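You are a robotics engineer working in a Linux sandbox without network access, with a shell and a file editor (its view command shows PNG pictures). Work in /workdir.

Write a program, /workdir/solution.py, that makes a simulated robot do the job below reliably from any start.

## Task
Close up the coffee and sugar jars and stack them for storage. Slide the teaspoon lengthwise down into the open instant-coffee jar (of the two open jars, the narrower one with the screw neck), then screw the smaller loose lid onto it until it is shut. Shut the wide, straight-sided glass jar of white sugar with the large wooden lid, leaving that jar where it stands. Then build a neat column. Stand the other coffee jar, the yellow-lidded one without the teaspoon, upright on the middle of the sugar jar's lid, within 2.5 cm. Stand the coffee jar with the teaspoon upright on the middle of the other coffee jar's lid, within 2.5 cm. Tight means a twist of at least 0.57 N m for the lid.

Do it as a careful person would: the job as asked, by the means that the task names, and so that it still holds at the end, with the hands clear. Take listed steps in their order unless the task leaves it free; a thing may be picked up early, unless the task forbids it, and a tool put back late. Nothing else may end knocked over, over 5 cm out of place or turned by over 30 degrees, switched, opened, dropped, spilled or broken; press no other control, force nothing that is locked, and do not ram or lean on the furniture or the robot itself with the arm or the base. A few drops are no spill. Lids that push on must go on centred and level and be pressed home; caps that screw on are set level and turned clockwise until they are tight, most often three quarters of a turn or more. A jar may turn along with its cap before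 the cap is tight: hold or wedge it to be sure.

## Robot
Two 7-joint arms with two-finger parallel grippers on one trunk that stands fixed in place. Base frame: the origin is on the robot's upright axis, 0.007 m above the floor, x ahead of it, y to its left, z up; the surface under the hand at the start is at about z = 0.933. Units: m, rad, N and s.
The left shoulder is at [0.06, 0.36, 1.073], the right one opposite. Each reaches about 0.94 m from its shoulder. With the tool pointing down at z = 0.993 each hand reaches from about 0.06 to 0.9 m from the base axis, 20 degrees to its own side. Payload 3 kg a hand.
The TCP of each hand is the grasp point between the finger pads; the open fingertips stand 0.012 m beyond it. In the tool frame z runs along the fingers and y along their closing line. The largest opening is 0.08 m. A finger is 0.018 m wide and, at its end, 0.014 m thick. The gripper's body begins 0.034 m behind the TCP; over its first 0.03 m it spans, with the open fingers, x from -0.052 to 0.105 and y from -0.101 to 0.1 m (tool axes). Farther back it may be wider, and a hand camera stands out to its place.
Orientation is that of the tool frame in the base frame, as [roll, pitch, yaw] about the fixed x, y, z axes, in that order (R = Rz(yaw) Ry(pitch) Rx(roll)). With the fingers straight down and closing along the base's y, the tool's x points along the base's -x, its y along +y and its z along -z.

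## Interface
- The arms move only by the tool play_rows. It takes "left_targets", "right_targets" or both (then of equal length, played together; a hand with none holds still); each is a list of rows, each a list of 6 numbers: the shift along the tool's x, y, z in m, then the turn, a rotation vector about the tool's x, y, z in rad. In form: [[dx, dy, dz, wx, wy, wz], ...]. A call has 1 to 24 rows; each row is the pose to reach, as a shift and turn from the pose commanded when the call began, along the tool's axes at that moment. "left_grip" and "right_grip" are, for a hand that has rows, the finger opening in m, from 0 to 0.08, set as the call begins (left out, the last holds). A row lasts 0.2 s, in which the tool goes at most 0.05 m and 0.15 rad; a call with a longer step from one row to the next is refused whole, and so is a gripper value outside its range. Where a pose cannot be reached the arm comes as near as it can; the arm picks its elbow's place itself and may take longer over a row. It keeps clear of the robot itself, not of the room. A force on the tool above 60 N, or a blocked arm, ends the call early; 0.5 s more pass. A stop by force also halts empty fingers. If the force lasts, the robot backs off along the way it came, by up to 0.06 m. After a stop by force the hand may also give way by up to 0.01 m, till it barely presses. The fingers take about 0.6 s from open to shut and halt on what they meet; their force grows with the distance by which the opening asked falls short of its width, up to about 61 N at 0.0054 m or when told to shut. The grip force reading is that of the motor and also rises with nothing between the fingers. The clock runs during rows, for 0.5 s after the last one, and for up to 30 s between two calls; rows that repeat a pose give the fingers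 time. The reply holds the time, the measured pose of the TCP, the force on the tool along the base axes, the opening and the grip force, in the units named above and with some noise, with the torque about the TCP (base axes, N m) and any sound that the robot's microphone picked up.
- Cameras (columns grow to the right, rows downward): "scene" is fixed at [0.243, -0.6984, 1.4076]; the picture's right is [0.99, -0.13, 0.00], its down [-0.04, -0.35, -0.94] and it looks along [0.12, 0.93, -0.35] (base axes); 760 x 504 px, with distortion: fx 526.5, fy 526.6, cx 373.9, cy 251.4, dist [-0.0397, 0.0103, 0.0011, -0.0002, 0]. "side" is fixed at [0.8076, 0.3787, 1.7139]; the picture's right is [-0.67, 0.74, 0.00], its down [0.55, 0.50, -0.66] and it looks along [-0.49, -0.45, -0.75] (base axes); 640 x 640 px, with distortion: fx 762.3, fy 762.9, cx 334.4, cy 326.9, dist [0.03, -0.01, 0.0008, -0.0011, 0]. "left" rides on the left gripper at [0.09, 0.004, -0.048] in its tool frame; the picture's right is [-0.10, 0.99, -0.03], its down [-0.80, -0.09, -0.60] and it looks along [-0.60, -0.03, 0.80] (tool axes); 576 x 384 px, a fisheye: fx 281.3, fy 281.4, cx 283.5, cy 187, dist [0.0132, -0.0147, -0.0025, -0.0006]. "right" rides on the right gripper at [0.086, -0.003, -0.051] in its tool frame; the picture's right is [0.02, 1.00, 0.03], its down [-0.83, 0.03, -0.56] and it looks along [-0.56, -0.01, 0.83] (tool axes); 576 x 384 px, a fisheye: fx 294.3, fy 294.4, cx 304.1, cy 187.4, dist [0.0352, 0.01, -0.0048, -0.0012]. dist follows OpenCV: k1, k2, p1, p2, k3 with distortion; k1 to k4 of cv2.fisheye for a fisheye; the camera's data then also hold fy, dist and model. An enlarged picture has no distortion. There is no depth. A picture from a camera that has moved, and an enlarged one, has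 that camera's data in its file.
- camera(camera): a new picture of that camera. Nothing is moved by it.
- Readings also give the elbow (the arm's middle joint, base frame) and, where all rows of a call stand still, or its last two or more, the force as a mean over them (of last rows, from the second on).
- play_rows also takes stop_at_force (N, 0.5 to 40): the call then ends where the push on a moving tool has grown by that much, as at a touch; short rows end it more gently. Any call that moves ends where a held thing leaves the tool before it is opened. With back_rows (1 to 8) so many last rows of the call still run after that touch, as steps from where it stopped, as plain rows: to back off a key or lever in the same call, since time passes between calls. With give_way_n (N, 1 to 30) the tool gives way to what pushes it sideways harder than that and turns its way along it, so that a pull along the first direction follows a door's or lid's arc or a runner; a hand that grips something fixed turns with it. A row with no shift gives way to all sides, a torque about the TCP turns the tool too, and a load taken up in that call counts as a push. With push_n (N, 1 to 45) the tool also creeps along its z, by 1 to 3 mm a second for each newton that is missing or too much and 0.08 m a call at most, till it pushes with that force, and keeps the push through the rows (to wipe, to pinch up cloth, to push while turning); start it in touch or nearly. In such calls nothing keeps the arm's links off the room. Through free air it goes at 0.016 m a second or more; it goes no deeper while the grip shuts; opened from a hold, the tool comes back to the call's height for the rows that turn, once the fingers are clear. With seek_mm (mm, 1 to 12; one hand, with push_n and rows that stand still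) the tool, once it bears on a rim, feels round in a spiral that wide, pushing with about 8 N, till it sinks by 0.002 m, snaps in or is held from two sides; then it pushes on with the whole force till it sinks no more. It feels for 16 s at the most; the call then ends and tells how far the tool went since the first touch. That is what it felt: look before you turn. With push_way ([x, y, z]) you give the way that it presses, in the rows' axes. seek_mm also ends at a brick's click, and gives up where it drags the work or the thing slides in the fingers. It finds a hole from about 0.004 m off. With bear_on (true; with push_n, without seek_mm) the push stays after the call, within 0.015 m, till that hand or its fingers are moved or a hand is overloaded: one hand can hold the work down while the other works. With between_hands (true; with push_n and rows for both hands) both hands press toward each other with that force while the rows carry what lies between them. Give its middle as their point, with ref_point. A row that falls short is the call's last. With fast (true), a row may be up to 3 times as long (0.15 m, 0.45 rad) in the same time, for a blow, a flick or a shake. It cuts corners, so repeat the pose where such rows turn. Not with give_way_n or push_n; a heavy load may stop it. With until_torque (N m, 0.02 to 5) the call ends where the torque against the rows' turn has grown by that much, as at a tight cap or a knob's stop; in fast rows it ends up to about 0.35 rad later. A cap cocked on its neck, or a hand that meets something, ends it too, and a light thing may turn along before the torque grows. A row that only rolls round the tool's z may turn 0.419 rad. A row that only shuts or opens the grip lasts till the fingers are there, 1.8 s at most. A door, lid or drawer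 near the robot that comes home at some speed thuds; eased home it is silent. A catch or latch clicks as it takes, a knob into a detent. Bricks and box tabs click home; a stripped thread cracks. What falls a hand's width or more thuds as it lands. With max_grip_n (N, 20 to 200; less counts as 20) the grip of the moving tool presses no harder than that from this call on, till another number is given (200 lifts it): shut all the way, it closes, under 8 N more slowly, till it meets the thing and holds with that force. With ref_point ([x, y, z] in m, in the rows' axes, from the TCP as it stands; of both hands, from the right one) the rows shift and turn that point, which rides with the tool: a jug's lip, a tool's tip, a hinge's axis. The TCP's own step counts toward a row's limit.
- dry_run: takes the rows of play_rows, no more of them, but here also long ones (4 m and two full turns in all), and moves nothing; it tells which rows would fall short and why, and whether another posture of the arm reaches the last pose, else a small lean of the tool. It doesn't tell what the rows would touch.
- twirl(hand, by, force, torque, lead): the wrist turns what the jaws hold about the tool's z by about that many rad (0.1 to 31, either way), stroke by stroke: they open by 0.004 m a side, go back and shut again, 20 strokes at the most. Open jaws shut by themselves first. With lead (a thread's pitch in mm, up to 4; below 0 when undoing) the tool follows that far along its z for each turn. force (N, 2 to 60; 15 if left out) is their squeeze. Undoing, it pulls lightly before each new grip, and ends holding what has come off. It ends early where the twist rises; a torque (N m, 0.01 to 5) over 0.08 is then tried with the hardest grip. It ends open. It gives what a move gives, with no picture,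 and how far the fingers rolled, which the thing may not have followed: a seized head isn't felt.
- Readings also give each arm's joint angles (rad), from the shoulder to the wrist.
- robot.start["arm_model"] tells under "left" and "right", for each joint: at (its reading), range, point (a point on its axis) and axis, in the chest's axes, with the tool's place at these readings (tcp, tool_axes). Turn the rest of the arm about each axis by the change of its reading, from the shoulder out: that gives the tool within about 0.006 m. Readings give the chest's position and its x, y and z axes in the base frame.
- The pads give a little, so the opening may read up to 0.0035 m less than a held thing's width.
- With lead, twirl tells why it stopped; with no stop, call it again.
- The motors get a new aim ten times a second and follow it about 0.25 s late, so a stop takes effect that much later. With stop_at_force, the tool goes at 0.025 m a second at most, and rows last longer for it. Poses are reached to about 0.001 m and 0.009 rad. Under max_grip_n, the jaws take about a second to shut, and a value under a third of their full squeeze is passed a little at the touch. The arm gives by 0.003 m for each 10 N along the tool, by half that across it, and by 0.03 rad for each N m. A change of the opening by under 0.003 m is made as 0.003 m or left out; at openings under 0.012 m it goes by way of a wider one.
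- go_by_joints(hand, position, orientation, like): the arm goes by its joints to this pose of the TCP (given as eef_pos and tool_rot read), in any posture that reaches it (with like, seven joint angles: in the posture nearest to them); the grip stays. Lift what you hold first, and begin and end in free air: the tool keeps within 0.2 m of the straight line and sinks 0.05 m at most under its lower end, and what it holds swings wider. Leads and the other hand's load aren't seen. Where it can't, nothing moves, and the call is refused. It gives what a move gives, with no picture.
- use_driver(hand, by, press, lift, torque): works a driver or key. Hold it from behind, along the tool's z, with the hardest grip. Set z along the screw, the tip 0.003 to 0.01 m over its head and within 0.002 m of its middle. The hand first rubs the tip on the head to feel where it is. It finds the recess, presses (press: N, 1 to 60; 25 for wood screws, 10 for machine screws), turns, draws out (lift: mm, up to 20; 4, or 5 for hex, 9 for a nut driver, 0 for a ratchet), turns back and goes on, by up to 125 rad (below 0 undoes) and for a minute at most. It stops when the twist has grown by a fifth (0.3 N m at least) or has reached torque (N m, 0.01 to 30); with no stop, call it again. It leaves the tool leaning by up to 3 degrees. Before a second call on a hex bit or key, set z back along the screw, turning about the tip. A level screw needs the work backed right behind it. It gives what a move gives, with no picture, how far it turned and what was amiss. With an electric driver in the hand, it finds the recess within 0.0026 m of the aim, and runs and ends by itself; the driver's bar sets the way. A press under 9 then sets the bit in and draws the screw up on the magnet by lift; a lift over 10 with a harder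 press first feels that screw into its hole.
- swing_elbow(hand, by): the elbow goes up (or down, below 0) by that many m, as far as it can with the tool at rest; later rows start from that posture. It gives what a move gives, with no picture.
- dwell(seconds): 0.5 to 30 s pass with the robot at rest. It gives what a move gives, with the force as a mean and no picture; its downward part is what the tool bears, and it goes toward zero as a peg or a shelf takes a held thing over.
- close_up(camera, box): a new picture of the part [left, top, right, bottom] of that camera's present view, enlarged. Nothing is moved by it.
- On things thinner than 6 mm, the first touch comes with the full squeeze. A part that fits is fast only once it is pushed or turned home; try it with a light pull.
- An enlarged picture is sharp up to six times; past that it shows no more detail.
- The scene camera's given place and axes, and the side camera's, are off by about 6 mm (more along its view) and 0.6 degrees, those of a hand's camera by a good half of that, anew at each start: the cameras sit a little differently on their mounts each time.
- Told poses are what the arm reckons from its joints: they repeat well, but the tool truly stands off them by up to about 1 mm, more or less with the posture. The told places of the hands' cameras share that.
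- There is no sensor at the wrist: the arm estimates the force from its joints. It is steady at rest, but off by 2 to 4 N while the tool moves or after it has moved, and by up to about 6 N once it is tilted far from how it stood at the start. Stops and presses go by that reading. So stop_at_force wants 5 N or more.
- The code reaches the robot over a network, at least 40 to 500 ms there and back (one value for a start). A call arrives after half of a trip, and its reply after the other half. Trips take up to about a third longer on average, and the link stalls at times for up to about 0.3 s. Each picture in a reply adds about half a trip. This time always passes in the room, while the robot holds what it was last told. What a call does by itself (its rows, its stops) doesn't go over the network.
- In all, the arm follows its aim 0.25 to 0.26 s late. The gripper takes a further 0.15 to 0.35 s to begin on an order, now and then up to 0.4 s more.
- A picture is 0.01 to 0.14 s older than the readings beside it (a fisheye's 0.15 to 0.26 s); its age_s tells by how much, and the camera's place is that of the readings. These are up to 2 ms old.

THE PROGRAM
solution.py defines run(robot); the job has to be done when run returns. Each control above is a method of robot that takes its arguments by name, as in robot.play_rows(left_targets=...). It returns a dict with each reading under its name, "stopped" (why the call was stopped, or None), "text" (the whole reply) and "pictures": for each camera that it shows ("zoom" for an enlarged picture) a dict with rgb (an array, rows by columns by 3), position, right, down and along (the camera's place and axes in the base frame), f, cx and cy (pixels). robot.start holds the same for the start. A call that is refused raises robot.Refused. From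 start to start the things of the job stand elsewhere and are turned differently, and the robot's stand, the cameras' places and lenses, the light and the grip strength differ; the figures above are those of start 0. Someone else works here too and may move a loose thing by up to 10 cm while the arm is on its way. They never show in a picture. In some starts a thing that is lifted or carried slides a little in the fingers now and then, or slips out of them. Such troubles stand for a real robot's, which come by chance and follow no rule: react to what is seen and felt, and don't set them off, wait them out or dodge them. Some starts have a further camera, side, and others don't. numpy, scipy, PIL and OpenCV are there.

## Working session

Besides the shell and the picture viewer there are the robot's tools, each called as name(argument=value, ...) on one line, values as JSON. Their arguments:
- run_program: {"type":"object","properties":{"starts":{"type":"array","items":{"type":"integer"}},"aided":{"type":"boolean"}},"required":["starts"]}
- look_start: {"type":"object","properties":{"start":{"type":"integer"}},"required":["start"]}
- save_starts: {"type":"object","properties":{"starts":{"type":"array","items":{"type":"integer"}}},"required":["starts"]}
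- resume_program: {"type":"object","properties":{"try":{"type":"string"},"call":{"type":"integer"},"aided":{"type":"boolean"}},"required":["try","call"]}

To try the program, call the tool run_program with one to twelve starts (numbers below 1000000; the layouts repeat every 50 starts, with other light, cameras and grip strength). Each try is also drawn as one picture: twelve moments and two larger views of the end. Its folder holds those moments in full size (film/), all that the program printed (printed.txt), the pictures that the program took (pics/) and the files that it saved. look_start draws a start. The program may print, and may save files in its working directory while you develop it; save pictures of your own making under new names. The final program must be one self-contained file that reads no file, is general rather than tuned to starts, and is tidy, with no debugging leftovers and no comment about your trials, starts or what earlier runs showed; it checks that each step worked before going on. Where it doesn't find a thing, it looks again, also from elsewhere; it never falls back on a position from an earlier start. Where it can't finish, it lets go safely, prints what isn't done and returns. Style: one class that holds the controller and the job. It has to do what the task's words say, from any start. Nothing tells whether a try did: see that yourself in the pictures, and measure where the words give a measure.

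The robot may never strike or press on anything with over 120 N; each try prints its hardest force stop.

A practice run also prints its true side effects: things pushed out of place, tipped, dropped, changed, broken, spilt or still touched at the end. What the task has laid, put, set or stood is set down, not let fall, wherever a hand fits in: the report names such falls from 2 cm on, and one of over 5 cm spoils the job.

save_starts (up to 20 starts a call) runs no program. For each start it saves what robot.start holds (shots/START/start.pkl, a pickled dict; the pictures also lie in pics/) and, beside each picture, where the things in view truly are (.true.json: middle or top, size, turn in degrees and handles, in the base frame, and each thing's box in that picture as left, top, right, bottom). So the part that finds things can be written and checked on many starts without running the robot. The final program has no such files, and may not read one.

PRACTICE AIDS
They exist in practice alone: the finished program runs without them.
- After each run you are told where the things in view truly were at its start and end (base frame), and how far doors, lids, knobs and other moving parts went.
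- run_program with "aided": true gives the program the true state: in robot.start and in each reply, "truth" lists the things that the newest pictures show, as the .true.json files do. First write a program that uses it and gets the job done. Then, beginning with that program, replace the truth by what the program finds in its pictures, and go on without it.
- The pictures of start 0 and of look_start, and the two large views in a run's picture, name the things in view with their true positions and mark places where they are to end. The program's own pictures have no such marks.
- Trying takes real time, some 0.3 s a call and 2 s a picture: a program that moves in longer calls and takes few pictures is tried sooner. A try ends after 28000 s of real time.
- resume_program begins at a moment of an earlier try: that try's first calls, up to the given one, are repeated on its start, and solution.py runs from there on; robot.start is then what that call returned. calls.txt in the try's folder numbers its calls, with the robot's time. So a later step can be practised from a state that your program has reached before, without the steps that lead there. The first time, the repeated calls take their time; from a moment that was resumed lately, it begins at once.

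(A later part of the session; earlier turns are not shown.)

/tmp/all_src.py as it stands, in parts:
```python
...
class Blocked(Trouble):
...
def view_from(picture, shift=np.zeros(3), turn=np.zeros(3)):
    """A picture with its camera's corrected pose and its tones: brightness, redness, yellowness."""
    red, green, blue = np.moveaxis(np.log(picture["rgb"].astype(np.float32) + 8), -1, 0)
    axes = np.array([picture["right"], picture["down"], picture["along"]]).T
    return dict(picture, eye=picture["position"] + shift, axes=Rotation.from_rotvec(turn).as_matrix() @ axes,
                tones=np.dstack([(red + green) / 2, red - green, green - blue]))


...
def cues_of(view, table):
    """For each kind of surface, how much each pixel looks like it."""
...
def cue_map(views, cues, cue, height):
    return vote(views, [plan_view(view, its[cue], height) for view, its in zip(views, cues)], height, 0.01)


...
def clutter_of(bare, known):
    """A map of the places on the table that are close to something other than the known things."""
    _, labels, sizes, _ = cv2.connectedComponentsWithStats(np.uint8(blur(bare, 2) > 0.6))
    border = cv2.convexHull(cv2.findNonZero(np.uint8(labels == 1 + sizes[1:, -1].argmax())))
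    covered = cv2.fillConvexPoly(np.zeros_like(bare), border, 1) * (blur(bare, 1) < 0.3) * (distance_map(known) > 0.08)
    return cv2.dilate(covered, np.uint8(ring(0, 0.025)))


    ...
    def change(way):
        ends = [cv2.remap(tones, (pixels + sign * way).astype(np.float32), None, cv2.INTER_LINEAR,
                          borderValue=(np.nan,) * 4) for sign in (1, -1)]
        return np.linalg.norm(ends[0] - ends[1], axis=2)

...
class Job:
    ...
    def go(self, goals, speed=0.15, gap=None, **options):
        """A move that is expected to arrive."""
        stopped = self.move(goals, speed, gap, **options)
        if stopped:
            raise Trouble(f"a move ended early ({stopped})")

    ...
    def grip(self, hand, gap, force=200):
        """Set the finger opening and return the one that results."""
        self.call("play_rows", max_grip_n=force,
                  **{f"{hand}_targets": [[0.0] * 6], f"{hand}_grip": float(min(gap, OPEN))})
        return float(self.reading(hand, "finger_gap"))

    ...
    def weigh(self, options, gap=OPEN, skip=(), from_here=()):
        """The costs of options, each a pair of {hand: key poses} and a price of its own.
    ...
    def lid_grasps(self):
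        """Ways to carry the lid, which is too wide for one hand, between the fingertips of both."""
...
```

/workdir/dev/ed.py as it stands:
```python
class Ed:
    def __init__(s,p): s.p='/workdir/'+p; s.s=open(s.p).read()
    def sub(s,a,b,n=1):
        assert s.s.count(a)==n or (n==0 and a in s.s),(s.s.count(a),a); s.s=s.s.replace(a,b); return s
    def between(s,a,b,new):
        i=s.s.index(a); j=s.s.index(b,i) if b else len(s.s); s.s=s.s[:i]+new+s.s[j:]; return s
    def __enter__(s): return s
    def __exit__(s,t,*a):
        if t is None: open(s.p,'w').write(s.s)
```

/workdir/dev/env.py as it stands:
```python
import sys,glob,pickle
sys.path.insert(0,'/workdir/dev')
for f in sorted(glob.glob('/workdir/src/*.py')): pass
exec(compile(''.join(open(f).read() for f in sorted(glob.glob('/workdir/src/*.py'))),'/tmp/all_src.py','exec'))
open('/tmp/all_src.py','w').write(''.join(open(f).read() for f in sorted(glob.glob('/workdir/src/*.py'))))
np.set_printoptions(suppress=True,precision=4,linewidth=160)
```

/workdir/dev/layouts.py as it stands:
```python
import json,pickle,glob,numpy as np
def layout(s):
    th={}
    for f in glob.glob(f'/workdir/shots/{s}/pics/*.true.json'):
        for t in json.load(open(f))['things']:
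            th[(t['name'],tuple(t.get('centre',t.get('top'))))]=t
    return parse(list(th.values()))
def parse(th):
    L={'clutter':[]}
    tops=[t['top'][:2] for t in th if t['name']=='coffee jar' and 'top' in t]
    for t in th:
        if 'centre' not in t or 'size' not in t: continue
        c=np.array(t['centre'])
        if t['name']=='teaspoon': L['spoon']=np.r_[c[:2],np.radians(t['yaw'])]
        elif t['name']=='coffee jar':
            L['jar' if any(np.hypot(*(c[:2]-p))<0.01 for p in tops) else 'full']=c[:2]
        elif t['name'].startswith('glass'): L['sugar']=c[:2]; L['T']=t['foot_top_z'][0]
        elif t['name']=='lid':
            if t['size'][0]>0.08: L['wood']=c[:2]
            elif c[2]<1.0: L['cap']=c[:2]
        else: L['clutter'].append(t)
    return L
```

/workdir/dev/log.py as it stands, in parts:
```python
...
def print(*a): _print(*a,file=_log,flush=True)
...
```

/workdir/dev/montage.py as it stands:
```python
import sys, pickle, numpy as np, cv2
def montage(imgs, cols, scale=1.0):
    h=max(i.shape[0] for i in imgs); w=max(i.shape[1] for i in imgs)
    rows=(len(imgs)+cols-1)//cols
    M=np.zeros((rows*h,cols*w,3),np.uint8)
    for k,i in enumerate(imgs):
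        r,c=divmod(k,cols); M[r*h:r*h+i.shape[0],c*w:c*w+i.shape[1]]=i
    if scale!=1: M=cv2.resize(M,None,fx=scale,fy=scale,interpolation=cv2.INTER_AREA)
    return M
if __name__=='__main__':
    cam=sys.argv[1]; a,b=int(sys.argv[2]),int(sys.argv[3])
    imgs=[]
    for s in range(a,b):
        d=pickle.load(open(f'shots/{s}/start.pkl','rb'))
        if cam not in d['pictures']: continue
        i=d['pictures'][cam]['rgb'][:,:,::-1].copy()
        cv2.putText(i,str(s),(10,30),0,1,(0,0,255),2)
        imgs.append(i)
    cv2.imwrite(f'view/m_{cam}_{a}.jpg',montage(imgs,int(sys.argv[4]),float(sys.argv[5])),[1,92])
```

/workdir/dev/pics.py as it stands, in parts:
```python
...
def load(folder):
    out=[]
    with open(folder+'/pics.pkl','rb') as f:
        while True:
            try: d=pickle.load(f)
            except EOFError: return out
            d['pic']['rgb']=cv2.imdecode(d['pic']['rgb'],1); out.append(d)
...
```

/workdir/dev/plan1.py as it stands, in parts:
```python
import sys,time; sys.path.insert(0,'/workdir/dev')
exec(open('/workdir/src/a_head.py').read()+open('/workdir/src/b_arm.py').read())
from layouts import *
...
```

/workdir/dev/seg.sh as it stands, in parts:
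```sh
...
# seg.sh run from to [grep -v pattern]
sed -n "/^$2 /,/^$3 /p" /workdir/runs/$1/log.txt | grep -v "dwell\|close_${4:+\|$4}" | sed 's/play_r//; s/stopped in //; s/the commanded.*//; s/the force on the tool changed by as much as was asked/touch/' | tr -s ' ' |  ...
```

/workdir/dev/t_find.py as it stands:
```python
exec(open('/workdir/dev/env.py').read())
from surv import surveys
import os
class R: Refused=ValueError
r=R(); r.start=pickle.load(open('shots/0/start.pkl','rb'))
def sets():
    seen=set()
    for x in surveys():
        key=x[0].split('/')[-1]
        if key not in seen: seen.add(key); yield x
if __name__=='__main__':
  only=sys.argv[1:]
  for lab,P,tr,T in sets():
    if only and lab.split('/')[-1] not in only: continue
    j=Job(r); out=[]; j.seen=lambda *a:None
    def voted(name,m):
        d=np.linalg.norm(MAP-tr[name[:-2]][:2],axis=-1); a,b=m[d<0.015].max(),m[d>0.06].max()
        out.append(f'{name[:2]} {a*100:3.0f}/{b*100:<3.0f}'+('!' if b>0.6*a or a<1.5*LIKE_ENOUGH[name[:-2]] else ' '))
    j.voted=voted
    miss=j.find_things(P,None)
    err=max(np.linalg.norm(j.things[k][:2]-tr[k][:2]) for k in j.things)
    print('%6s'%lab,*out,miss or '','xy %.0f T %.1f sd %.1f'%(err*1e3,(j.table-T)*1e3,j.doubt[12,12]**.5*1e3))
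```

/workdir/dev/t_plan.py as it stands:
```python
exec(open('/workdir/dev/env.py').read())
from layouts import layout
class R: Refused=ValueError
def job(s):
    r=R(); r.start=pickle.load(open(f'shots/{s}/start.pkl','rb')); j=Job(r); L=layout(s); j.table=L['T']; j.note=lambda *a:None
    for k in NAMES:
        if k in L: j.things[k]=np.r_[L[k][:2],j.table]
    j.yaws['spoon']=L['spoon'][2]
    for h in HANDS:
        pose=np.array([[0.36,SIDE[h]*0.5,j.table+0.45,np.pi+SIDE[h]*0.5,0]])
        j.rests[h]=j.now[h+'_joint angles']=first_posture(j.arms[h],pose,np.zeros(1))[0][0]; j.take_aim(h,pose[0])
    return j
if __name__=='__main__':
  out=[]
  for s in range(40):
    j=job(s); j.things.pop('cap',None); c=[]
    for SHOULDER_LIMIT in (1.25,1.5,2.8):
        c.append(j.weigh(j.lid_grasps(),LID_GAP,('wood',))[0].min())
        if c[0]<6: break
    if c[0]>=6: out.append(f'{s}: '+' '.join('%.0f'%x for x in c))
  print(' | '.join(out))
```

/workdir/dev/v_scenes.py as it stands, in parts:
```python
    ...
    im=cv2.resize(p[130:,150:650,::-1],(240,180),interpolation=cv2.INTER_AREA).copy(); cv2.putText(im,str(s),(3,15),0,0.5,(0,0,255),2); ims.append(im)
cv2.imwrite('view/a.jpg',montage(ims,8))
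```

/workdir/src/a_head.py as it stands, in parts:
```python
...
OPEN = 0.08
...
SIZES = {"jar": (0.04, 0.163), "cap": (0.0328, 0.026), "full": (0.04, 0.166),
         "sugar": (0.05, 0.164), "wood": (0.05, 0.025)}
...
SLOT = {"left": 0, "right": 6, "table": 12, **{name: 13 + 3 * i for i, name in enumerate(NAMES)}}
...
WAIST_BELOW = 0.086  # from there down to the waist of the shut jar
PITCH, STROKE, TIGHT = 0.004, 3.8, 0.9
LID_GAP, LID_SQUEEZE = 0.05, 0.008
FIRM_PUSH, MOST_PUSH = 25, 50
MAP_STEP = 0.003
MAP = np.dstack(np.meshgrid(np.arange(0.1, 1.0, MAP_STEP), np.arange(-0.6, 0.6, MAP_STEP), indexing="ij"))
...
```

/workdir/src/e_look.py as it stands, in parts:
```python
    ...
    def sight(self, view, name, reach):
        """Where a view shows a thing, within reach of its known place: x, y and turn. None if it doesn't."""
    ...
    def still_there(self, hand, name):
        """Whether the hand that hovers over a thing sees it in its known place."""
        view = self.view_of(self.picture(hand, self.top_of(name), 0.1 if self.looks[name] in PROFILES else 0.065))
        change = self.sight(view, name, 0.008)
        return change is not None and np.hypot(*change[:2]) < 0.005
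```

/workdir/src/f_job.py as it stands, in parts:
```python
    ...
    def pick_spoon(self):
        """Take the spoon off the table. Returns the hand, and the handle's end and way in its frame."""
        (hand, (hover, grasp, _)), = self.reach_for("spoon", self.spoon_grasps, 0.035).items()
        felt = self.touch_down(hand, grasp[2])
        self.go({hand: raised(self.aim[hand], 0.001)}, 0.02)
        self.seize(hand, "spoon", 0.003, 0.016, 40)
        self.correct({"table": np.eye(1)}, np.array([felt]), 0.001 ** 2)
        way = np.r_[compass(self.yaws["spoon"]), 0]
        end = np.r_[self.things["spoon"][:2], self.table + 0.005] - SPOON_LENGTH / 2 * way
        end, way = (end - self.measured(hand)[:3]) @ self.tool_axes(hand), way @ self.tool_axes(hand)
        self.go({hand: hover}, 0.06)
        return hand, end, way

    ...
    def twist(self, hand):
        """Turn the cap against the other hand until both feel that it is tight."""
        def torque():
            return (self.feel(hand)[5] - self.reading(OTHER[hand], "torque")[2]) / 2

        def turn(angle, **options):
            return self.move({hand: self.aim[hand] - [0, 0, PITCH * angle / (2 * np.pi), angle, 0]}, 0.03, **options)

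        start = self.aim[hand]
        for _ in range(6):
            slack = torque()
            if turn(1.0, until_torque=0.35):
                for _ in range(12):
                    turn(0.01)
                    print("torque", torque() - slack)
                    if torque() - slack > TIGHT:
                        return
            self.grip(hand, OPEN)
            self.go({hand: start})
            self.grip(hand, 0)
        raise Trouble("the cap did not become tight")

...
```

```bash
cd /workdir && grep "sunk\|torque" runs/036_start14/log.txt | awk '{printf "%s %.4f; ", substr($1,1,1),$2}'; echo; sed -n '248,345p' runs/036_start14/log.txt | grep -v "dwell\|close_\|torque" | sed 's/play_r//; s/stopped in //; s/the commanded.*//; s/the force on the tool changed by as much as was asked/touch/' | tr -s ' ' | cut -c1-150 | head -75; sed -n '655,672p' runs/036_start14/log.txt | tr -s ' '| cut -c1-200
```

```text
s 0.0020; s 0.0009; 1 337.0000; t 0.0700; t 0.2800; t 0.3200; t 0.2400; t 0.0750; t 0.1900; t 0.2700; t 0.2000; t 0.2050; t 0.3850; t 0.2350; t 0.2350; 1 392.0000; t -0.0200; t 0.1600; t 0.3050; t 0.4100; t 0.3300; t 0.4450; t 0.3200; t 0.3550; t 0.3950; t 0.1650; t 0.5000; t 0.5150; 2 448.0000; t -0.2200; t 0.0700; t 0.1650; t 0.2900; t 0.3950; t 0.5000; t 0.6350; t 0.6050; t 0.8850; t 0.7450; t 0.8150; t 0.8850; 2 504.0000; t 0.1000; t 0.0750; t 0.3450; t 0.5200; t 0.4700; t 0.4600; t 0.7450; t 0.6950; t 0.7500; t 0.8500; 
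 there? 127 jar True [ 0. -0.3 0. ] q 0.63 true err 0.6 -0.2 0.3
128 261s l [ 0.3609 -0.0203 1.1211] h216 t-0 F[-1.9 -1.4 2.1] Tz -0.06 g 0.0641 
 ~ cap [ 0.361 -0.02 1.12 ] yaw 62 tilt 0 z [1.107 1.134] in l [-0. 0. 1.]
129 264s l [ 0.3609 -0.0203 1.1102] h216 t-0 F[-1.9 -2.1 0.9] Tz 0.07 g 0.0641 STOP row 11 (left hand): touch; 
 ~ spoon [ 0.364 -0.018 1.002] yaw 66 tilt 67 z [0.934 1.069] in l [ -3. -0. 108.]
 ~ cap [ 0.361 -0.02 1.11 ] yaw 62 tilt 0 z [1.097 1.123] in l [-0. 0. 0.]
131 267s l [ 0.361 -0.0206 1.1059] h216 t-0 F[-2.5 -2. 0.4] Tz 0.16 g 0.0641 
 ~ cap [ 0.361 -0.02 1.105] yaw 62 tilt 0 z [1.092 1.119] in l [-0. 0. 1.]
133 270s l [ 0.3609 -0.02 1.1127] h216 t-0 F[-2.3 -1.4 -0.1] Tz 0.12 g 0.0641 
 ~ cap [ 0.361 -0.02 1.112] yaw 62 tilt 0 z [1.099 1.125] in l [-0. -0. 1.]
134 271s l [ 0.3609 -0.0201 1.1129] h216 t-0 F[-2.4 -1.4 -0.2] Tz 0.12 g 0.0641 
135 274s l [ 0.3612 -0.0207 1.0952] h216 t-0 F[-0.8 0.1 -0.3] Tz 0.16 g 0.0641 
 ~ cap [ 0.361 -0.021 1.095] yaw 62 tilt 0 z [1.082 1.108] in l [ 0. -0. 0.]
136 276s l [ 0.3616 -0.0206 1.0929] h216 t-0 F[-0.7 0.5 -0.1] Tz 0.23 g 0.0643 STOP row 3 (left hand): touch; 
 ~ spoon [ 0.363 -0.019 1.002] yaw 68 tilt 67 z [0.934 1.07 ] in l [-2. 0. 91.]
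 ~ jar [ 0.36 -0.021 1.016] yaw -17 tilt 1 z [0.934 1.098] in l [ 2. 0. 77.]
 ~ cap [ 0.36 -0.022 1.091] yaw 64 tilt 1 z [1.078 1.105] in l [ 2. -0. 2.]
137 276s l [ 0.362 -0.0205 1.0928] h216 t-0 F[-0.7 1.6 6.2] Tz 0.22 g 0.0643 
 ~ spoon [ 0.364 -0.019 1.002] yaw 68 tilt 67 z [0.934 1.07 ] in l [-2. -0. 91.]
138 281s l [ 0.3609 -0.0211 1.0917] h107 t0 F[-2.1 0.7 7.4] Tz 0.18 g 0.0643 
 ~ spoon [ 0.364 -0.018 1.002] yaw 45 tilt 67 z [0.933 1.07 ] in l [ 2. 3. 90.]
 ~ jar [ 0.36 -0.018 1.016] yaw -41 tilt 0 z [0.934 1.097] in l [ 3. -0. 76.]
 ~ cap [ 0.36 -0.019 1.09 ] yaw -45 tilt 0 z [1.077 1.103] in l [ 2. -0. 2.]
139 286s l [ 0.3617 -0.0212 1.0908] h-2 t0 F[-0.3 -2.9 6.8] Tz 0.04 g 0.0643 
 ~ spoon [ 0.368 -0.022 1.002] yaw 14 tilt 67 z [0.933 1.07 ] in l [ 6. 0. 89.]
 ~ jar [ 0.364 -0.021 1.016] yaw -72 tilt 0 z [0.934 1.097] in l [ 2. -1. 75.]
 ~ cap [ 0.364 -0.021 1.089] yaw -154 tilt 0 z [1.076 1.102] in l [ 2. -0. 2.]
140 287s l [ 0.3617 -0.0214 1.0909] h-2 t0 F[-1. -2.9 1.3] Tz 0.07 g 0.0643 
sunk 0.0020000000000000018
141 288s l [ 0.3612 -0.0211 1.0909] h-2 t0 F[-0.9 -3. 1.1] Tz 0.04 g 0.0694 
 ~ spoon [ 0.367 -0.021 1.002] yaw 14 tilt 67 z [0.933 1.07 ] in l [ 5. -0. 89.]
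 ~ jar [ 0.363 -0.02 1.016] yaw -72 tilt 0 z [0.934 1.097] in l [ 1. -1. 75.]
 ~ cap [ 0.363 -0.02 1.089] yaw -154 tilt 0 z [1.076 1.102] in l [ 2. -1. 2.]
142 290s l [ 0.3613 -0.0212 1.0909] h-2 t0 F[-0.9 -3. 1.1] Tz 0.03 g 0.08 
143 294s l [ 0.3613 -0.0209 1.0888] h111 t-0 F[-0.8 -0.2 0.9] Tz -0.09 g 0.08 
144 297s l [ 0.3612 -0.0206 1.0868] h216 t-0 F[-0.7 -3. 1.1] Tz 0.14 g 0.08 
145 299s l [ 0.3609 -0.0207 1.0869] h216 t-0 F[-0.9 -2.7 1.2] Tz 0.11 g 0.0657 
 ~ spoon [ 0.366 -0.02 1.002] yaw 14 tilt 67 z [0.933 1.07 ] in l [-4. -3. 85.]
 ~ jar [ 0.363 -0.019 1.016] yaw -72 tilt 0 z [0.934 1.097] in l [-2. 0. 71.]
 ~ cap [ 0.363 -0.019 1.089] yaw -154 tilt 0 z [1.076 1.102] in l [-3. 0. -2.]
146 300s l [ 0.361 -0.0209 1.0868] h216 t-0 F[-2.4 -0.9 10.2] Tz 0.11 g 0.0657 
147 305s l [ 0.3615 -0.021 1.086 ] h107 t-0 F[ 0.8 -0.1 10.1] Tz 0.09 g 0.0657 
 ~ spoon [ 0.365 -0.025 1.001] yaw -13 tilt 67 z [0.933 1.07 ] in l [-4. 2. 85.]
 ~ jar [ 0.362 -0.023 1.016] yaw -100 tilt 0 z [0.934 1.097] in l [-2. -1. 70.]
 ~ cap [ 0.362 -0.023 1.088] yaw 97 tilt 0 z [1.075 1.101] in l [-2. -0. -2.]
148 309s l [ 0.3612 -0.0212 1.0859] h-2 t0 F[-3.4 -2.2 10.6] Tz 0.09 g 0.0657 
 ~ spoon [ 0.356 -0.023 1.001] yaw -120 tilt 67 z [0.933 1.07 ] in l [-5. 1. 85.]
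 ~ jar [ 0.359 -0.021 1.016] yaw 153 tilt 0 z [0.934 1.097] in l [-2. -1. 70.]
 ~ cap [ 0.359 -0.021 1.088] yaw -12 tilt 0 z [1.075 1.101] in l [-2. -0. -2.]
149 311s l [ 0.361 -0.0204 1.0861] h-2 t0 F[-2.8 -1.3 0.9] Tz 0.0 g 0.0657 
 ~ spoon [ 0.355 -0.022 1.001] yaw -120 tilt 67 z [0.933 1.07 ] in l [-6. 1. 85.]
 ~ jar [ 0.358 -0.02 1.016] yaw 153 tilt 0 z [0.934 1.097] in l [-3. -1. 70.]
 ~ cap [ 0.358 -0.02 1.088] yaw -12 tilt 0 z [1.075 1.101] in l [-3. -0. -2.]
sunk 0.0008999999999999009
150 312s l [ 0.3608 -0.0201 1.1063] h-2 t0 F[ 0.5 -0.2 -3.5] Tz -0.04 g 0.0657 
 ~ spoon [ 0.355 -0.022 1.022] yaw -120 tilt 67 z [0.954 1.09 ] in l [-6. 2. 84.]
 ~ jar [ 0.358 -0.02 1.036] yaw 153 tilt 0 z [0.955 1.118] in l [-3. -0. 70.]
 ~ cap [ 0.358 -0.02 1.108] yaw -12 tilt 0 z [1.095 1.121] in l [-3. -0. -2.]
151 315s l [ 0.3613 -0.0202 1.2813] h-2 t0 F[-1.4 -2.3 -3.9] Tz -0.05 g 0.0657 
 ~ spoon [ 0.356 -0.022 1.197] yaw -120 tilt 67 z [1.129 1.265] in l [-5. 2. 84.]
 ~ jar [ 0.359 -0.02 1.211] yaw 153 tilt 0 z [1.13 1.293] in l [-2. -0. 70.]
 ~ cap [ 0.359 -0.02 1.283] yaw -12 tilt 0 z [1.27 1.297] in l [-2. -0. -2.]
 plan hold the jar with both hands: best 0.88 ok 31/168 cpu 18
152 318s l [ 0.3914 -0.07 1.3073] h58 t0 F[-0.9 -2.4 -3.7] Tz -0.14 g 0.0657 
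 ~ spoon [ 0.39 -0.076 1.223] yaw -61 tilt 67 z [1.155 1.291] in l [-6. 2. 84.]
 ~ jar [ 0.39 -0.072 1.237] yaw -147 tilt 0 z [1.155 1.319] in l [-2. -0. 70.]
 ~ cap [ 0.39 -0.072 1.309] yaw 48 tilt 0 z [1.296 1.323] in l [-2. -0. -2.]
153 321s l [ 0.4199 -0.12 1.3344] h119 t0 F[-0.3 0.4 -4.7] Tz 0.14 g 0.0657 
 ~ spoon [ 0.424 -0.124 1.25 ] yaw 0 tilt 67 z [1.182 1.318] in l [-6. 2. 84.]
 ~ jar [ 0.421 -0.122 1.264] yaw -87 tilt 0 z [1.182 1.346] in l [-3. -0. 70.]
 ~ cap [ 0.421 -0.122 1.336] yaw 109 tilt 0 z [1.323 1.35 ] in l [-2. 0. -2.]
154 325s go_by_ r [ 0.4905 -0.2488 1.2483] h298 t-90 F[-0.3 -0.8 -1.6] Tz 0.05 g 0.0354 
 ~ spoon [ 0.425 -0.123 1.25 ] yaw 0 tilt 67 z [1.182 1.318] in l [-6. 3. 85.]
 ~ cap [ 0.421 -0.122 1.337] yaw 109 tilt 0 z [1.324 1.35 ] in l [-2. -0. -2.]
155 329s r [ 0.4241 -0.1261 1.2475] h298 t-90 F[ 0.8 -1.8 -1. ] Tz 0.11 g 0.08 
 ~ spoon [ 0.425 -0.124 1.248] yaw -7 tilt 66 z [1.18 1.316] in l [-6. 2. 86.] in r [-3. -2. 3.]
 ~ jar [ 0.422 -0.123 1.262] yaw -94 tilt 0 z [1.181 1.344] in l [-4. -0. 72.] in r [-17. 0. 5.]
 ~ cap [ 0.421 -0.123 1.334] yaw 76 tilt 0 z [1.321 1.348] in l [-4. -1. 0.] in r [-89. 1. 5.]
310 542s dwell l [ 0.4201 -0.1195 1.3341] h114 t-0 F[ 0.4 -2. 1.8] Tz 0.96 g 0.0658 | r [ 0.4243 -0.1273 1.2454] h294 t-90 F[-1.1 2.1 -3.7] Tz -0.68 g 0.0736 
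 ~ spoon [ 0.425 -0.124 1.248] yaw -7 tilt 67 z [1.18 1.316] in l [-6. 2. 86.] in r [-3. -2. 3.]
 ~ jar [ 0.422 -0.122 1.262] yaw -94 tilt 0 z [1.181 1.344] in l [-3. 0. 72.] in r [-17. -0. 6.]
torque 0.8500000000000001
311 543s dwell l [ 0.4201 -0.1195 1.3341] h114 t-0 F[ 1. -2.4 2.9] Tz 1.15 g 0.0658 | r [ 0.4243 -0.1273 1.2454] h294 t-90 F[-1.6 2. -3.1] Tz -0.7 g 0.0736 
312 545s play_r l [ 0.4199 -0.1202 1.3328] h112 t-0 F[-1.2 -1.7 1.7] Tz -0.04 g 0.0658 | r [ 0.4236 -0.1265 1.246 ] h296 t-90 F[ 0.2 -0.8 -2.7] Tz 0.1 g 0.0787 
 ~ spoon [ 0.424 -0.125 1.247] yaw -9 tilt 67 z [1.179 1.315] in l [-6. 2. 86.] in r [-1. -1. 1.]
 ~ jar [ 0.421 -0.123 1.261] yaw -96 tilt 0 z [1.179 1.343] in l [-3. 0. 72.] in r [-15. 1. 4.]
 ~ cap [ 0.421 -0.123 1.333] yaw 75 tilt 0 z [1.32 1.346] in l [-3. -0. -0.] in r [-87. 0. 4.]
313 546s play_r l [ 0.42 -0.1199 1.3332] h112 t-0 F[-1.2 -1.6 1.7] Tz -0.03 g 0.0658 | r [ 0.4237 -0.1267 1.2459] h296 t-90 F[ 0.3 -0.8 -2.7] Tz 0.11 g 0.0787 
 ~ jar [ 0.421 -0.123 1.262] yaw -96 tilt 0 z [1.18 1.343] in l [-3. -0. 71.] in r [-16. 1. 4.]
 ~ cap [ 0.421 -0.123 1.334] yaw 75 tilt 0 z [1.32 1.347] in l [-3. -0. -1.] in r [-88. 0. 4.]
314 549s play_r r [ 0.4851 -0.2526 1.2463] h296 t-90 F[-0.7 2. -1. ] Tz 0.17 g 0.0787 
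 plan park an arm: best 0.69 ok 4/4 cpu 19
315 552s go_by_ r [ 0.3004 -0.6198 1.3841] h151 t-0 F[-1.1 -0.2 -1.2] Tz -0.02 g 0.0787 
```

```bash
cd /workdir && python3 - <<'EOF'
import re,glob
for run in sorted(glob.glob('runs/03[2-6]_*')):
    try: L=open(run+'/log.txt').read().split('\n')
    except: continue
    idx=[i for i,l in enumerate(L) if 'hold the jar with both' in l]
    if not idx: continue
    jar=cap=0; out=[]; h=0
    for l in L[:]:
        m=re.match(r'\s+~ (jar|cap) .* yaw (-?\d+)',l)
        if m:
            if m[1]=='jar': jar=int(m[2])
            else: cap=int(m[2])
        if l.startswith('torque'): out.append('%d:%.2f'%((jar-cap)%360,float(l.split()[1])))
    print(run[5:],len(out),' '.join(out))
EOF
sed -n '/^156 /,/^165 /p' runs/036_start14/log.txt | grep -v spoon | tr -s ' ' | cut -c1-290
```

```text
032_start10 0 
032_start6 10 333:0.25 333:0.16 332:0.39 333:0.63 333:0.49 333:0.65 333:0.78 333:0.96 333:0.92 333:0.91
032_start7 4 167:0.23 166:0.37 166:0.53 167:0.93
032_start8 5 98:0.14 99:0.37 98:0.41 99:0.55 99:0.92
032_start9 11 311:0.33 310:0.46 311:0.62 310:0.70 310:0.65 310:0.66 310:0.66 311:0.78 310:0.78 311:0.83 310:1.04
035_start0 4 110:0.28 109:0.55 109:0.80 108:0.99
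035_start10 5 245:0.17 244:0.50 244:0.68 244:0.79 243:1.04
036_start11 4 304:0.17 304:0.58 304:0.67 304:0.94
036_start12 6 163:0.21 163:0.55 163:0.65 163:0.80 163:0.91 163:1.07
036_start13 4 306:0.17 306:0.55 306:0.76 307:1.03
036_start14 46 180:0.07 180:0.28 181:0.32 181:0.24 182:0.08 182:0.19 183:0.27 183:0.20 184:0.21 183:0.39 184:0.23 185:0.24 186:-0.02 186:0.16 186:0.31 187:0.41 187:0.33 188:0.45 188:0.32 189:0.35 189:0.40 189:0.17 189:0.50 189:0.52 190:-0.22 190:0.07 189:0.16 189:0.29 190:0.39 190:0.50 189:0.64 190:0.60 190:0.89 189:0.75 189:0.82 190:0.89 190:0.10 190:0.07 189:0.34 190:0.52 189:0.47 189:0.46 190:0.75 190:0.70 189:0.75 190:0.85
036_start15 4 247:-0.03 246:0.30 247:0.62 247:0.92
036_start17 32 206:0.55 206:0.67 207:0.71 206:0.41 206:0.58 207:0.72 206:0.70 206:0.55 207:0.54 206:0.59 206:0.23 207:0.24 206:0.02 207:0.24 206:0.32 206:0.30 207:0.50 206:0.55 207:0.53 206:0.63 206:0.50 207:0.64 206:0.81 207:0.90 206:-0.12 206:0.54 207:0.47 207:0.54 206:0.57 206:0.80 207:0.90 207:0.98
036_start19 4 170:0.26 170:0.37 170:0.64 170:0.97
156 331s play_r r [ 0.4241 -0.1263 1.2476] h299 t-90 F[-0.2 -0.7 -1.3] Tz 0.14 g 0.0733 
157 332s dwell l [ 0.42 -0.1198 1.3349] h118 t0 F[-2. 0.6 -2.4] Tz 0.03 g 0.0657 | r [ 0.4241 -0.1264 1.2476] h299 t-90 F[-0.3 -0.8 -1.4] Tz 0.14 g 0.0733 
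158 337s play_r l [ 0.4204 -0.1199 1.3348] h103 t0 F[-1.7 0.4 -4.3] Tz 0.13 g 0.0657 | r [ 0.4241 -0.1268 1.2476] h298 t-90 F[-0.4 1.5 -0.8] Tz 0.15 g 0.0733 STOP stopped in row 15 (left hand): the torque grew by the amount asked; the commanded pose is now the measured one 
 ~ jar [ 0.421 -0.122 1.265] yaw -87 tilt 0 z [1.183 1.346] in l [-2. -0. 70.] in r [-17. 0. 6.]
 ~ cap [ 0.421 -0.122 1.337] yaw 94 tilt 0 z [1.323 1.35 ] in l [-2. 0. -2.] in r [-89. 0. 6.]
159 338s play_r l [ 0.4212 -0.1199 1.3348] h103 t0 F[-3.1 0.7 -5.3] Tz 0.22 g 0.0657 | r [ 0.424 -0.1268 1.2477] h298 t-90 F[ 0.2 0.8 -2.2] Tz -0.05 g 0.0733 
 ~ cap [ 0.422 -0.122 1.337] yaw 93 tilt 0 z [1.324 1.35 ] in l [-2. 0. -2.] in r [-89. -0. 5.]
160 340s dwell l [ 0.4212 -0.12 1.3348] h103 t0 F[-2.5 0.7 -4.9] Tz 0.1 g 0.0657 | r [ 0.424 -0.1268 1.2477] h298 t-90 F[ 0.1 0.6 -2.2] Tz 0.07 g 0.0733 
torque 0.07
161 341s dwell l [ 0.4212 -0.12 1.3348] h103 t0 F[-2.4 0.5 -5.2] Tz 0.16 g 0.0657 | r [ 0.424 -0.1268 1.2477] h298 t-90 F[ 0. 1. -2.2] Tz 0.01 g 0.0733 
162 342s play_r l [ 0.4211 -0.12 1.3348] h102 t0 F[-0.5 0.9 -5.7] Tz 0.24 g 0.0657 | r [ 0.4238 -0.1269 1.2477] h298 t-90 F[-1.3 1. -1.7] Tz -0.18 g 0.0733 
 ~ cap [ 0.421 -0.123 1.337] yaw 93 tilt 0 z [1.323 1.35 ] in l [-3. -1. -2.] in r [-89. 1. 5.]
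163 344s dwell l [ 0.421 -0.12 1.3348] h102 t0 F[-0.4 1.6 -5.6] Tz 0.25 g 0.0657 | r [ 0.4237 -0.1268 1.2477] h298 t-90 F[-1.8 0.3 -1.7] Tz -0.2 g 0.0733 
torque 0.28
164 345s dwell l [ 0.4209 -0.12 1.3348] h102 t0 F[-0.4 1.1 -5.3] Tz 0.34 g 0.0656 | r [ 0.4237 -0.1268 1.2477] h297 t-90 F[-2. 0.4 -1.7] Tz -0.21 g 0.0733 
165 346s play_r l [ 0.4213 -0.1198 1.3348] h102 t0 F[-0.6 1.9 -3.9] Tz 0.2 g 0.0656 | r [ 0.424 -0.1267 1.2477] h298 t-90 F[-0.4 1. -2. ] Tz -0.03 g 0.0734 
```

```bash
cd /workdir && python3 - <<'EOF'
import re
L=open('runs/036_start17/log.txt').read().split('\n')
i=[i for i,l in enumerate(L) if 'hold the jar with both' in l][0]
jar=cap=0; last=''
for l in L[i:]:
    m=re.match(r'\s+~ (jar|cap) .* yaw (-?\d+) tilt (\d+).*(in l.*)',l)
    if m:
        if m[1]=='jar': jar=m[2]+' '+re.sub(r'\s+',' ',m[4].split('in r')[-1])
        else: cap=m[2]+' '+re.sub(r'\s+',' ',m[4].split('in r')[0])
    if ' dwell ' in l: last=re.sub(r'\s+',' ',' '.join(re.findall(r'h-?\d+|F\[.*?\]|Tz \S+|g \S+',l)))
    if l.startswith('torque'): print('%.2f'%float(l.split()[1]),last,'jar',jar,'cap',cap)
EOF
```

```text
0.55 h68 F[ 0.4 -0.9 -3.7] Tz 0.55 g 0.0646 h261 F[-1.2 -4.8 1.7] Tz -1.03 g 0.0733 jar -134  [-17. 0. 6.] cap 20 in l [ 0. 0. -3.] 
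0.67 h68 F[ 1.2 -2.8 -3.7] Tz 0.65 g 0.0646 h261 F[-2.2 -3.1 2.3] Tz -1.16 g 0.0733 jar -134  [-17. 0. 6.] cap 20 in l [-1. -0. -3.] 
0.71 h67 F[ 1. -1.5 -3.2] Tz 0.73 g 0.0646 h261 F[-2.2 -5.1 1.6] Tz -1.17 g 0.0733 jar -134  [-17. -0. 6.] cap 19 in l [-0. 0. -3.] 
0.41 h66 F[-0.1 -1.5 -3.7] Tz 0.55 g 0.0646 h261 F[ 0.5 -4.9 2.8] Tz -0.74 g 0.0731 jar -136  [-18. 0. 6.] cap 18 in l [ 0. 0. -3.] 
0.58 h66 F[ 0.7 -2. -4.6] Tz 0.68 g 0.0646 h261 F[-1.2 -3.4 2.4] Tz -0.96 g 0.0731 jar -136  [-18. 0. 6.] cap 18 in l [-1. -0. -3.] 
0.72 h65 F[ 0.1 -2. -3.6] Tz 0.8 g 0.0646 h261 F[-0.9 -3.3 2. ] Tz -1.11 g 0.0731 jar -136  [-18. 0. 6.] cap 17 in l [-0. 0. -3.] 
0.70 h65 F[ 0. -1.8 -3. ] Tz 0.82 g 0.0648 h261 F[-0.7 -4.8 2.5] Tz -1.06 g 0.073 jar -137  [-18. -0. 6.] cap 17 in l [-0. 0. -3.] 
0.55 h63 F[-0.1 -1.5 -3.5] Tz 0.67 g 0.0648 h261 F[ 0.7 -4.9 3.9] Tz -0.9 g 0.0728 jar -138  [-18. -0. 6.] cap 16 in l [-0. 0. -3.] 
0.54 h63 F[ 1.2 -0.2 -3.7] Tz 0.69 g 0.0648 h261 F[-0.2 -5.6 3.5] Tz -0.87 g 0.0726 jar -138  [-18. 0. 5.] cap 15 in l [-1. -0. -3.] 
0.59 h63 F[ 1.1 -2. -3.7] Tz 0.68 g 0.0648 h261 F[-1.6 -4.6 2.7] Tz -0.99 g 0.0726 jar -139  [-17. -0. 5.] cap 15 in l [-1. 0. -3.] 
0.23 h62 F[ 0.2 -0.7 -2.5] Tz 0.33 g 0.0648 h261 F[-0.3 -5.9 3. ] Tz -0.61 g 0.0723 jar -140  [-18. 0. 5.] cap 14 in l [-1. 1. -3.] 
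0.24 h61 F[-0.1 -0.2 -3.3] Tz 0.38 g 0.0648 h261 F[ 0.3 -6.5 3.8] Tz -0.59 g 0.0722 jar -140  [-18. 0. 5.] cap 13 in l [-0. 0. -3.] 
0.02 h82 F[ 0.1 -0.8 0.2] Tz 0.13 g 0.0656 h261 F[-0.1 -6.9 2.9] Tz -0.33 g 0.0718 jar -141  [-17. -0. 6.] cap 13 in l [-0. 0. -2.] 
0.24 h81 F[ 0.1 -0.9 -0.3] Tz 0.28 g 0.0656 h261 F[-1.8 -7.4 3.5] Tz -0.62 g 0.0718 jar -141  [-17. -0. 6.] cap 12 in l [-0. 0. -2.] 
0.32 h81 F[ 0.5 -0.5 -0.8] Tz 0.43 g 0.0656 h261 F[ 0. -7.6 3.1] Tz -0.63 g 0.0718 jar -142  [-17. -0. 6.] cap 12 in l [-0. 0. -2.] 
0.30 h81 F[ 0.3 0.6 -1. ] Tz 0.45 g 0.0656 h260 F[ 0. -7.3 2.7] Tz -0.57 g 0.0718 jar -142  [-17. -0. 6.] cap 12 in l [-0. 0. -2.] 
0.50 h80 F[ 1.8 -1.6 -0.3] Tz 0.65 g 0.0656 h261 F[-1.2 -5.1 2.8] Tz -0.77 g 0.0717 jar -142  [-17. -0. 6.] cap 11 in l [-0. 1. -2.] 
0.55 h80 F[ 0.9 -0.8 0. ] Tz 0.7 g 0.0656 h260 F[-0.1 -5. 2.6] Tz -0.81 g 0.0717 jar -143  [-17. -0. 6.] cap 11 in l [-0. 1. -2.] 
0.53 h79 F[ 0.8 -0.6 0. ] Tz 0.72 g 0.0656 h260 F[-0.9 -6.8 3.2] Tz -0.76 g 0.0715 jar -143  [-17. -0. 6.] cap 10 in l [ 0. 1. -2.] 
0.63 h78 F[ 0.8 -1.1 0. ] Tz 0.75 g 0.0656 h260 F[-1. -5.3 2.7] Tz -0.93 g 0.0714 jar -144  [-17. -0. 5.] cap 10 in l [-1. 1. -2.] 
0.50 h78 F[ 2. -1.8 0. ] Tz 0.6 g 0.0656 h260 F[-2.4 -5.1 2.9] Tz -0.82 g 0.0714 jar -144  [-17. -0. 6.] cap 10 in l [ 0. 0. -2.] 
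0.64 h78 F[ 1.9 -1.4 -0.1] Tz 0.72 g 0.0656 h260 F[-2.3 -7.1 2.3] Tz -0.98 g 0.0714 jar -144  [-17. -0. 5.] cap 9 in l [-0. 0. -2.] 
0.81 h77 F[ 1.2 -0.9 -0.1] Tz 0.91 g 0.0656 h260 F[-0.7 -7.9 1.6] Tz -1.12 g 0.0714 jar -145  [-17. 0. 5.] cap 9 in l [-0. 0. -2.] 
0.90 h77 F[ 3.1 -0.9 1. ] Tz 1.06 g 0.0656 h260 F[-1. -6.7 2. ] Tz -1.15 g 0.0714 jar -145  [-17. 0. 6.] cap 8 in l [-1. 0. -2.] 
-0.12 h82 F[-0.1 -0.2 -0.4] Tz 0.22 g 0.0648 h260 F[ 1. -6. 0.9] Tz -0.27 g 0.0714 jar -145  [-18. 0. 5.] cap 9 in l [ 0. 0. -2.] 
0.54 h82 F[ 0.3 -0.9 -0.8] Tz 0.74 g 0.0648 h260 F[-1.3 -7.3 -0.1] Tz -1.06 g 0.0714 jar -145  [-18. 0. 5.] cap 9 in l [ 0. 0. -2.] 
0.47 h82 F[-0.9 -1.7 -0.7] Tz 0.69 g 0.0648 h260 F[-0.5 -5.2 0.9] Tz -0.98 g 0.0714 jar -145  [-18. 0. 5.] cap 8 in l [ 0. -0. -2.] 
0.54 h81 F[ 0. -1.7 -0.7] Tz 0.78 g 0.0648 h259 F[ 0.3 -5.6 0.7] Tz -1.02 g 0.0714 jar -145  [-18. 0. 5.] cap 8 in l [ 0. -0. -2.] 
0.57 h81 F[-0.6 -2. -0.4] Tz 0.83 g 0.0648 h259 F[ 0.7 -5.8 0.9] Tz -1.04 g 0.0714 jar -146  [-17. 0. 5.] cap 8 in l [ 0. -0. -2.] 
0.80 h81 F[-0.7 -1.5 -0.5] Tz 1.02 g 0.065 h259 F[-0.4 -5.2 1.1] Tz -1.3 g 0.0714 jar -146  [-18. 0. 5.] cap 8 in l [ 0. -0. -2.] 
0.90 h80 F[ 3.2 -0.2 -0.5] Tz 1.12 g 0.065 h259 F[-2.7 -3.7 3.1] Tz -1.4 g 0.0714 jar -146  [-18. 0. 5.] cap 7 in l [ 0. 0. -2.] 
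0.98 h80 F[ 0.3 -1.1 -0.4] Tz 1.21 g 0.065 h258 F[-0.9 -6. 3.1] Tz -1.48 g 0.0714 jar -146  [-18. 0. 5.] cap 7 in l [ 0. 0. -2.] 
```

```bash
cd /workdir && cat > /tmp/e.py <<'EOF'
import sys; sys.path.insert(0,'/workdir/dev')
from ed import Ed
with Ed('src/f_job.py') as e:
    e.between('''        start = self.aim[hand]
        for _ in range(6):
            slack = torque()''','''            self.grip(hand, OPEN)
            self.go({hand: start})''','''        start = self.aim[hand]
        for _ in range(6):
            slack, felt = torque(), [0.0] * 3
            turn(0.8, until_torque=0.35)
            while felt[-1] < TIGHT and start[3] - self.aim[hand][3] < 1.1 and len(felt) < 60:
                turn(0.01 + 0.03 * (TIGHT - felt[-1]))
                felt.append(torque() - slack)
                print("torque", felt[-1])
            if felt[-1] >= TIGHT or sorted(felt)[-3] > TIGHT_ENOUGH:
                return
''')
    e.sub('np.array([felt]), 0.001 ** 2)','np.array([felt]), 0.0006 ** 2)')
with Ed('src/a_head.py') as e:
    e.sub('PITCH, STROKE, TIGHT = 0.004, 3.8, 0.9\n','PITCH, STROKE = 0.004, 3.8\nTIGHT, TIGHT_ENOUGH = 0.9, 0.72  # the twist aimed at, and the one that will do where the pads slip\n')
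with Ed('src/e_look.py') as e:
    e.sub('''        change = self.sight(view, name, 0.008)
        return change is not None and np.hypot(*change[:2]) < 0.005
''','''        change = self.sight(view, name, 0.012)
        return change is not None and np.hypot(*change[:2]) < 0.004 + 2 * self.doubt.diagonal()[SLOT["table"]] ** 0.5
''')
EOF
python3 /tmp/e.py
python3 - <<'EOF'
import json,glob
names={}
for f in glob.glob('/workdir/shots/1[15]/pics/*.true.json'):
    for t in json.load(open(f))['things']: names[(f.split('/')[3],t['name'],str(t.get('centre',t.get('top'))))]=t
for k,t in sorted(names.items()):
    if k[0]=='11': print(k[1:],t.get('size'),t.get('yaw'))
EOF
cat > dev/v_bare.py <<'EOF'
exec(open('/workdir/dev/t_find.py').read().split("if __name__")[0])
from montage import montage
ims=[]; out={}
for lab,P,tr,T in sets():
    s=lab.split('/')[-1]
    V=[view_from(p) for p in P]; C=[cues_of(v,T) for v in V]
    bare=cue_map(V,C,'table',T+0.005); out[s]=bare
    if s in sys.argv[1:]:
        cl=clutter_of(bare,[np.r_[v[:2],T] for v in tr.values()])
        im=np.uint8(np.dstack([bare,bare,np.maximum(bare,cl*0.6)])*255)[::-1,::-1].copy()
        for k,v in tr.items():
            c=((v[:2]-MAP[0,0])/MAP_STEP).astype(int); p=(399-c[1],299-c[0]); cv2.circle(im,p,int(SIZES.get(k,(0.005,))[0]/MAP_STEP),(0,200,0)); cv2.putText(im,k[:2],p,0,0.4,(255,100,0))
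        cv2.putText(im,s,(3,20),0,0.7,(0,255,255),2); ims.append(im)
pickle.dump(out,open('dev/bare.pkl','wb'))
cv2.imwrite('view/a.jpg',montage(ims,3))
EOF
python3 dev/v_bare.py 11 15 16 10 13 19
```

```text
('coffee jar', '[0.612, 0.175, 0.943]') [0.055, 0.055] -125.0
('coffee jar', '[0.612, 0.175, 1.021]') [0.08, 0.08, 0.163] -125.0
('coffee jar', '[0.801, 0.097, 1.021]') [0.08, 0.08, 0.163] -91.0
('glass storage jar', '[0.697, -0.255, 1.021]') [0.1, 0.1, 0.164] 123.0
('lid', '[0.597, -0.122, 0.952]') [0.1, 0.1, 0.025] -79.0
('lid', '[0.801, 0.097, 1.093]') [0.066, 0.065, 0.026] -91.0
('teaspoon', '[0.537, -0.001, 0.946]') [0.14, 0.029, 0.014] -28.0
```

View /workdir/view/a.jpg

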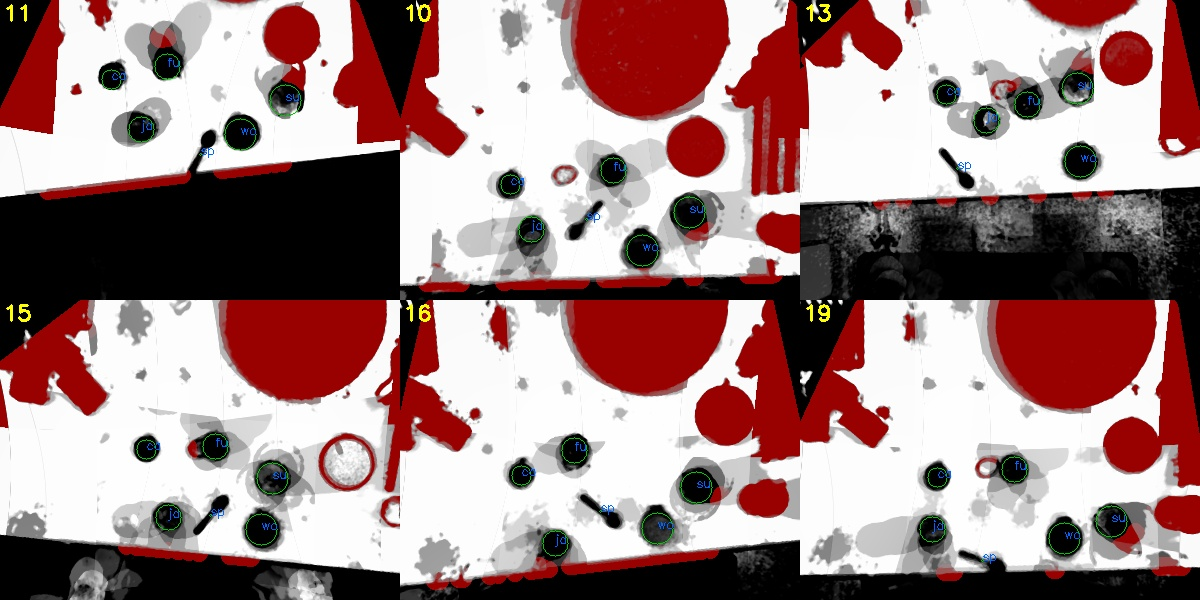

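```bash
cd /workdir && cat > dev/t_spots.py <<'EOF'
exec(open('/workdir/dev/t_plan.py').read().split("if __name__")[0])
import time
for s in map(int,sys.argv[1:]):
    j=job(s); j.things.pop('cap',None); sp=j.things.pop('spoon'); was=j.things['wood']; t=time.time()
    print(s,{k:v[:2].round(2).tolist() for k,v in j.things.items()})
    ys=np.arange(0.2,-0.41,-0.06); x0=min(sp[0],was[0],j.things['jar'][0])
    print('     ',' '.join('%3.0f'%(y*100) for y in ys))
    for x in x0+np.array([0.16,0.10,0.04,-0.02]):
        row=[]
        for y in ys:
            j.things['wood']=np.r_[x,y,j.table]
            if min(np.linalg.norm(j.things[k]-j.things['wood']) for k in ('jar','full','sugar'))<0.12: row.append('  o'); continue
            c=j.weigh(j.lid_grasps(),LID_GAP,('wood',))[0].min(); row.append('%3.0f'%c if c<50 else '  .')
        print('%.2f '%x,' '.join(row))
EOF
export OMP_NUM_THREADS=1; time (python3 dev/t_spots.py 11 15 16 27 > /tmp/a.txt & python3 dev/t_spots.py 28 29 35 36 39 > /tmp/b.txt; wait); cat /tmp/a.txt /tmp/b.txt
```

```text
11 {'wood': [0.6, -0.12], 'full': [0.8, 0.1], 'sugar': [0.7, -0.26], 'jar': [0.61, 0.18]}
       20  14   8   2  -4 -10 -16 -22 -28 -34 -40
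0.70    o   o   o   .   .   .   o   o   o   o   .
0.64    o   o   o   .   .   .   o   o   o   o   .
0.58    o   o   o   7   5  11   .   9  10   4   4
0.52    o   o   9   2   2   2   2   2   3   2   2
15 {'wood': [0.31, -0.19], 'full': [0.56, -0.05], 'sugar': [0.46, -0.22], 'jar': [0.35, 0.1]}
       20  14   8   2  -4 -10 -16 -22 -28 -34 -40
0.47    8   .   .   o   o   o   o   o   o   .   .
0.41    .   o   o   o   .   .   o   o   o   6   5
0.35    o   o   o   o   .   .   .   o   6   1   1
0.29    o   o   o   o  13  14   .  10   2   2   2
16 {'wood': [0.31, -0.17], 'full': [0.55, 0.08], 'sugar': [0.44, -0.29], 'jar': [0.27, 0.13]}
       20  14   8   2  -4 -10 -16 -22 -28 -34 -40
0.43    .   .   5   .   .   2  10   o   o   o   o
0.37    .   o   o  12   8   2   .   o   o   o   7
0.31    o   o   o   o   7   7   .   .  10   6   1
0.25    o   o   o   o  21  13  15   .   9   7   4
27 {'wood': [0.28, -0.19], 'full': [0.49, 0.1], 'sugar': [0.45, -0.2], 'jar': [0.33, 0.12]}
       20  14   8   2  -4 -10 -16 -22 -28 -34 -40
0.38    o   o   o   o   .   .   o   o   o   2   2
0.32    o   o   o   o  13   .   .  13   2   1   1
0.26    o   o   o  19  18  13  19   8   5   7   5
0.20    .   .   .   .   .   .   .  17  19   9   6
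28 {'wood': [0.32, -0.16], 'full': [0.58, 0.03], 'sugar': [0.47, -0.12], 'jar': [0.27, 0.08]}
       20  14   8   2  -4 -10 -16 -22 -28 -34 -40
0.43    7  11  12   .   o   o   o   o   2   1   1
0.37    .   o   o   o  14   o   o   6   1   1   1
0.31    .   o   o   o   .   .   .   2   1   1   1
0.25    .   o   o   o   .  20  13   7   5   4   3
29 {'wood': [0.33, -0.1], 'full': [0.55, 0.09], 'sugar': [0.5, -0.1], 'jar': [0.27, 0.12]}
       20  14   8   2  -4 -10 -16 -22 -28 -34 -40
0.43    .   8   .   .   o   o   o   4   1   1   1
0.37    .   o   o  12  10   .  12   1   1   1   1
0.31    o   o   o   o  24   .   6   1   1   1   4
0.25    o   o   o   o   .  11  10   9   6   8  12
35 {'wood': [0.31, -0.22], 'full': [0.54, -0.16], 'sugar': [0.34, -0.39], 'jar': [0.3, 0.1]}
       20  14   8   2  -4 -10 -16 -22 -28 -34 -40
0.46    1   1   1   2   4   o   o   o   3   9   .
0.40   12   o   o   4   4   7   .   .   6   o   o
0.34    o   o   o   o   7  14  15   .   o   o   o
0.28    o   o   o   o   .  11   9   .   .   o   o
36 {'wood': [0.28, -0.11], 'full': [0.5, -0.04], 'sugar': [0.36, -0.26], 'jar': [0.27, 0.02]}
       20  14   8   2  -4 -10 -16 -22 -28 -34 -40
0.38   12   .   .   o   o   .   o   o   o   o   .
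0.32   13   .   o   o   o   .   o   o   o   o   .
0.26   11   o   o   o   o   .   .   o   o  17  13
0.20    .   .   o   o   o   .   .   .   .   .   5
39 {'wood': [0.32, -0.2], 'full': [0.58, -0.05], 'sugar': [0.4, -0.33], 'jar': [0.4, 0.16]}
       20  14   8   2  -4 -10 -16 -22 -28 -34 -40
0.48    o   o   o   7   o   o   2   5   o   o   o
0.42    o   o   o   .   .  14   5   o   o   o   o
0.36    o   o   o  19   6   5   6   o   o   o   o
0.30    o   o   .   7   4   5  11   .   o   o   o
real	1m38.914s
user	2m54.373s
sys	0m0.271s
```

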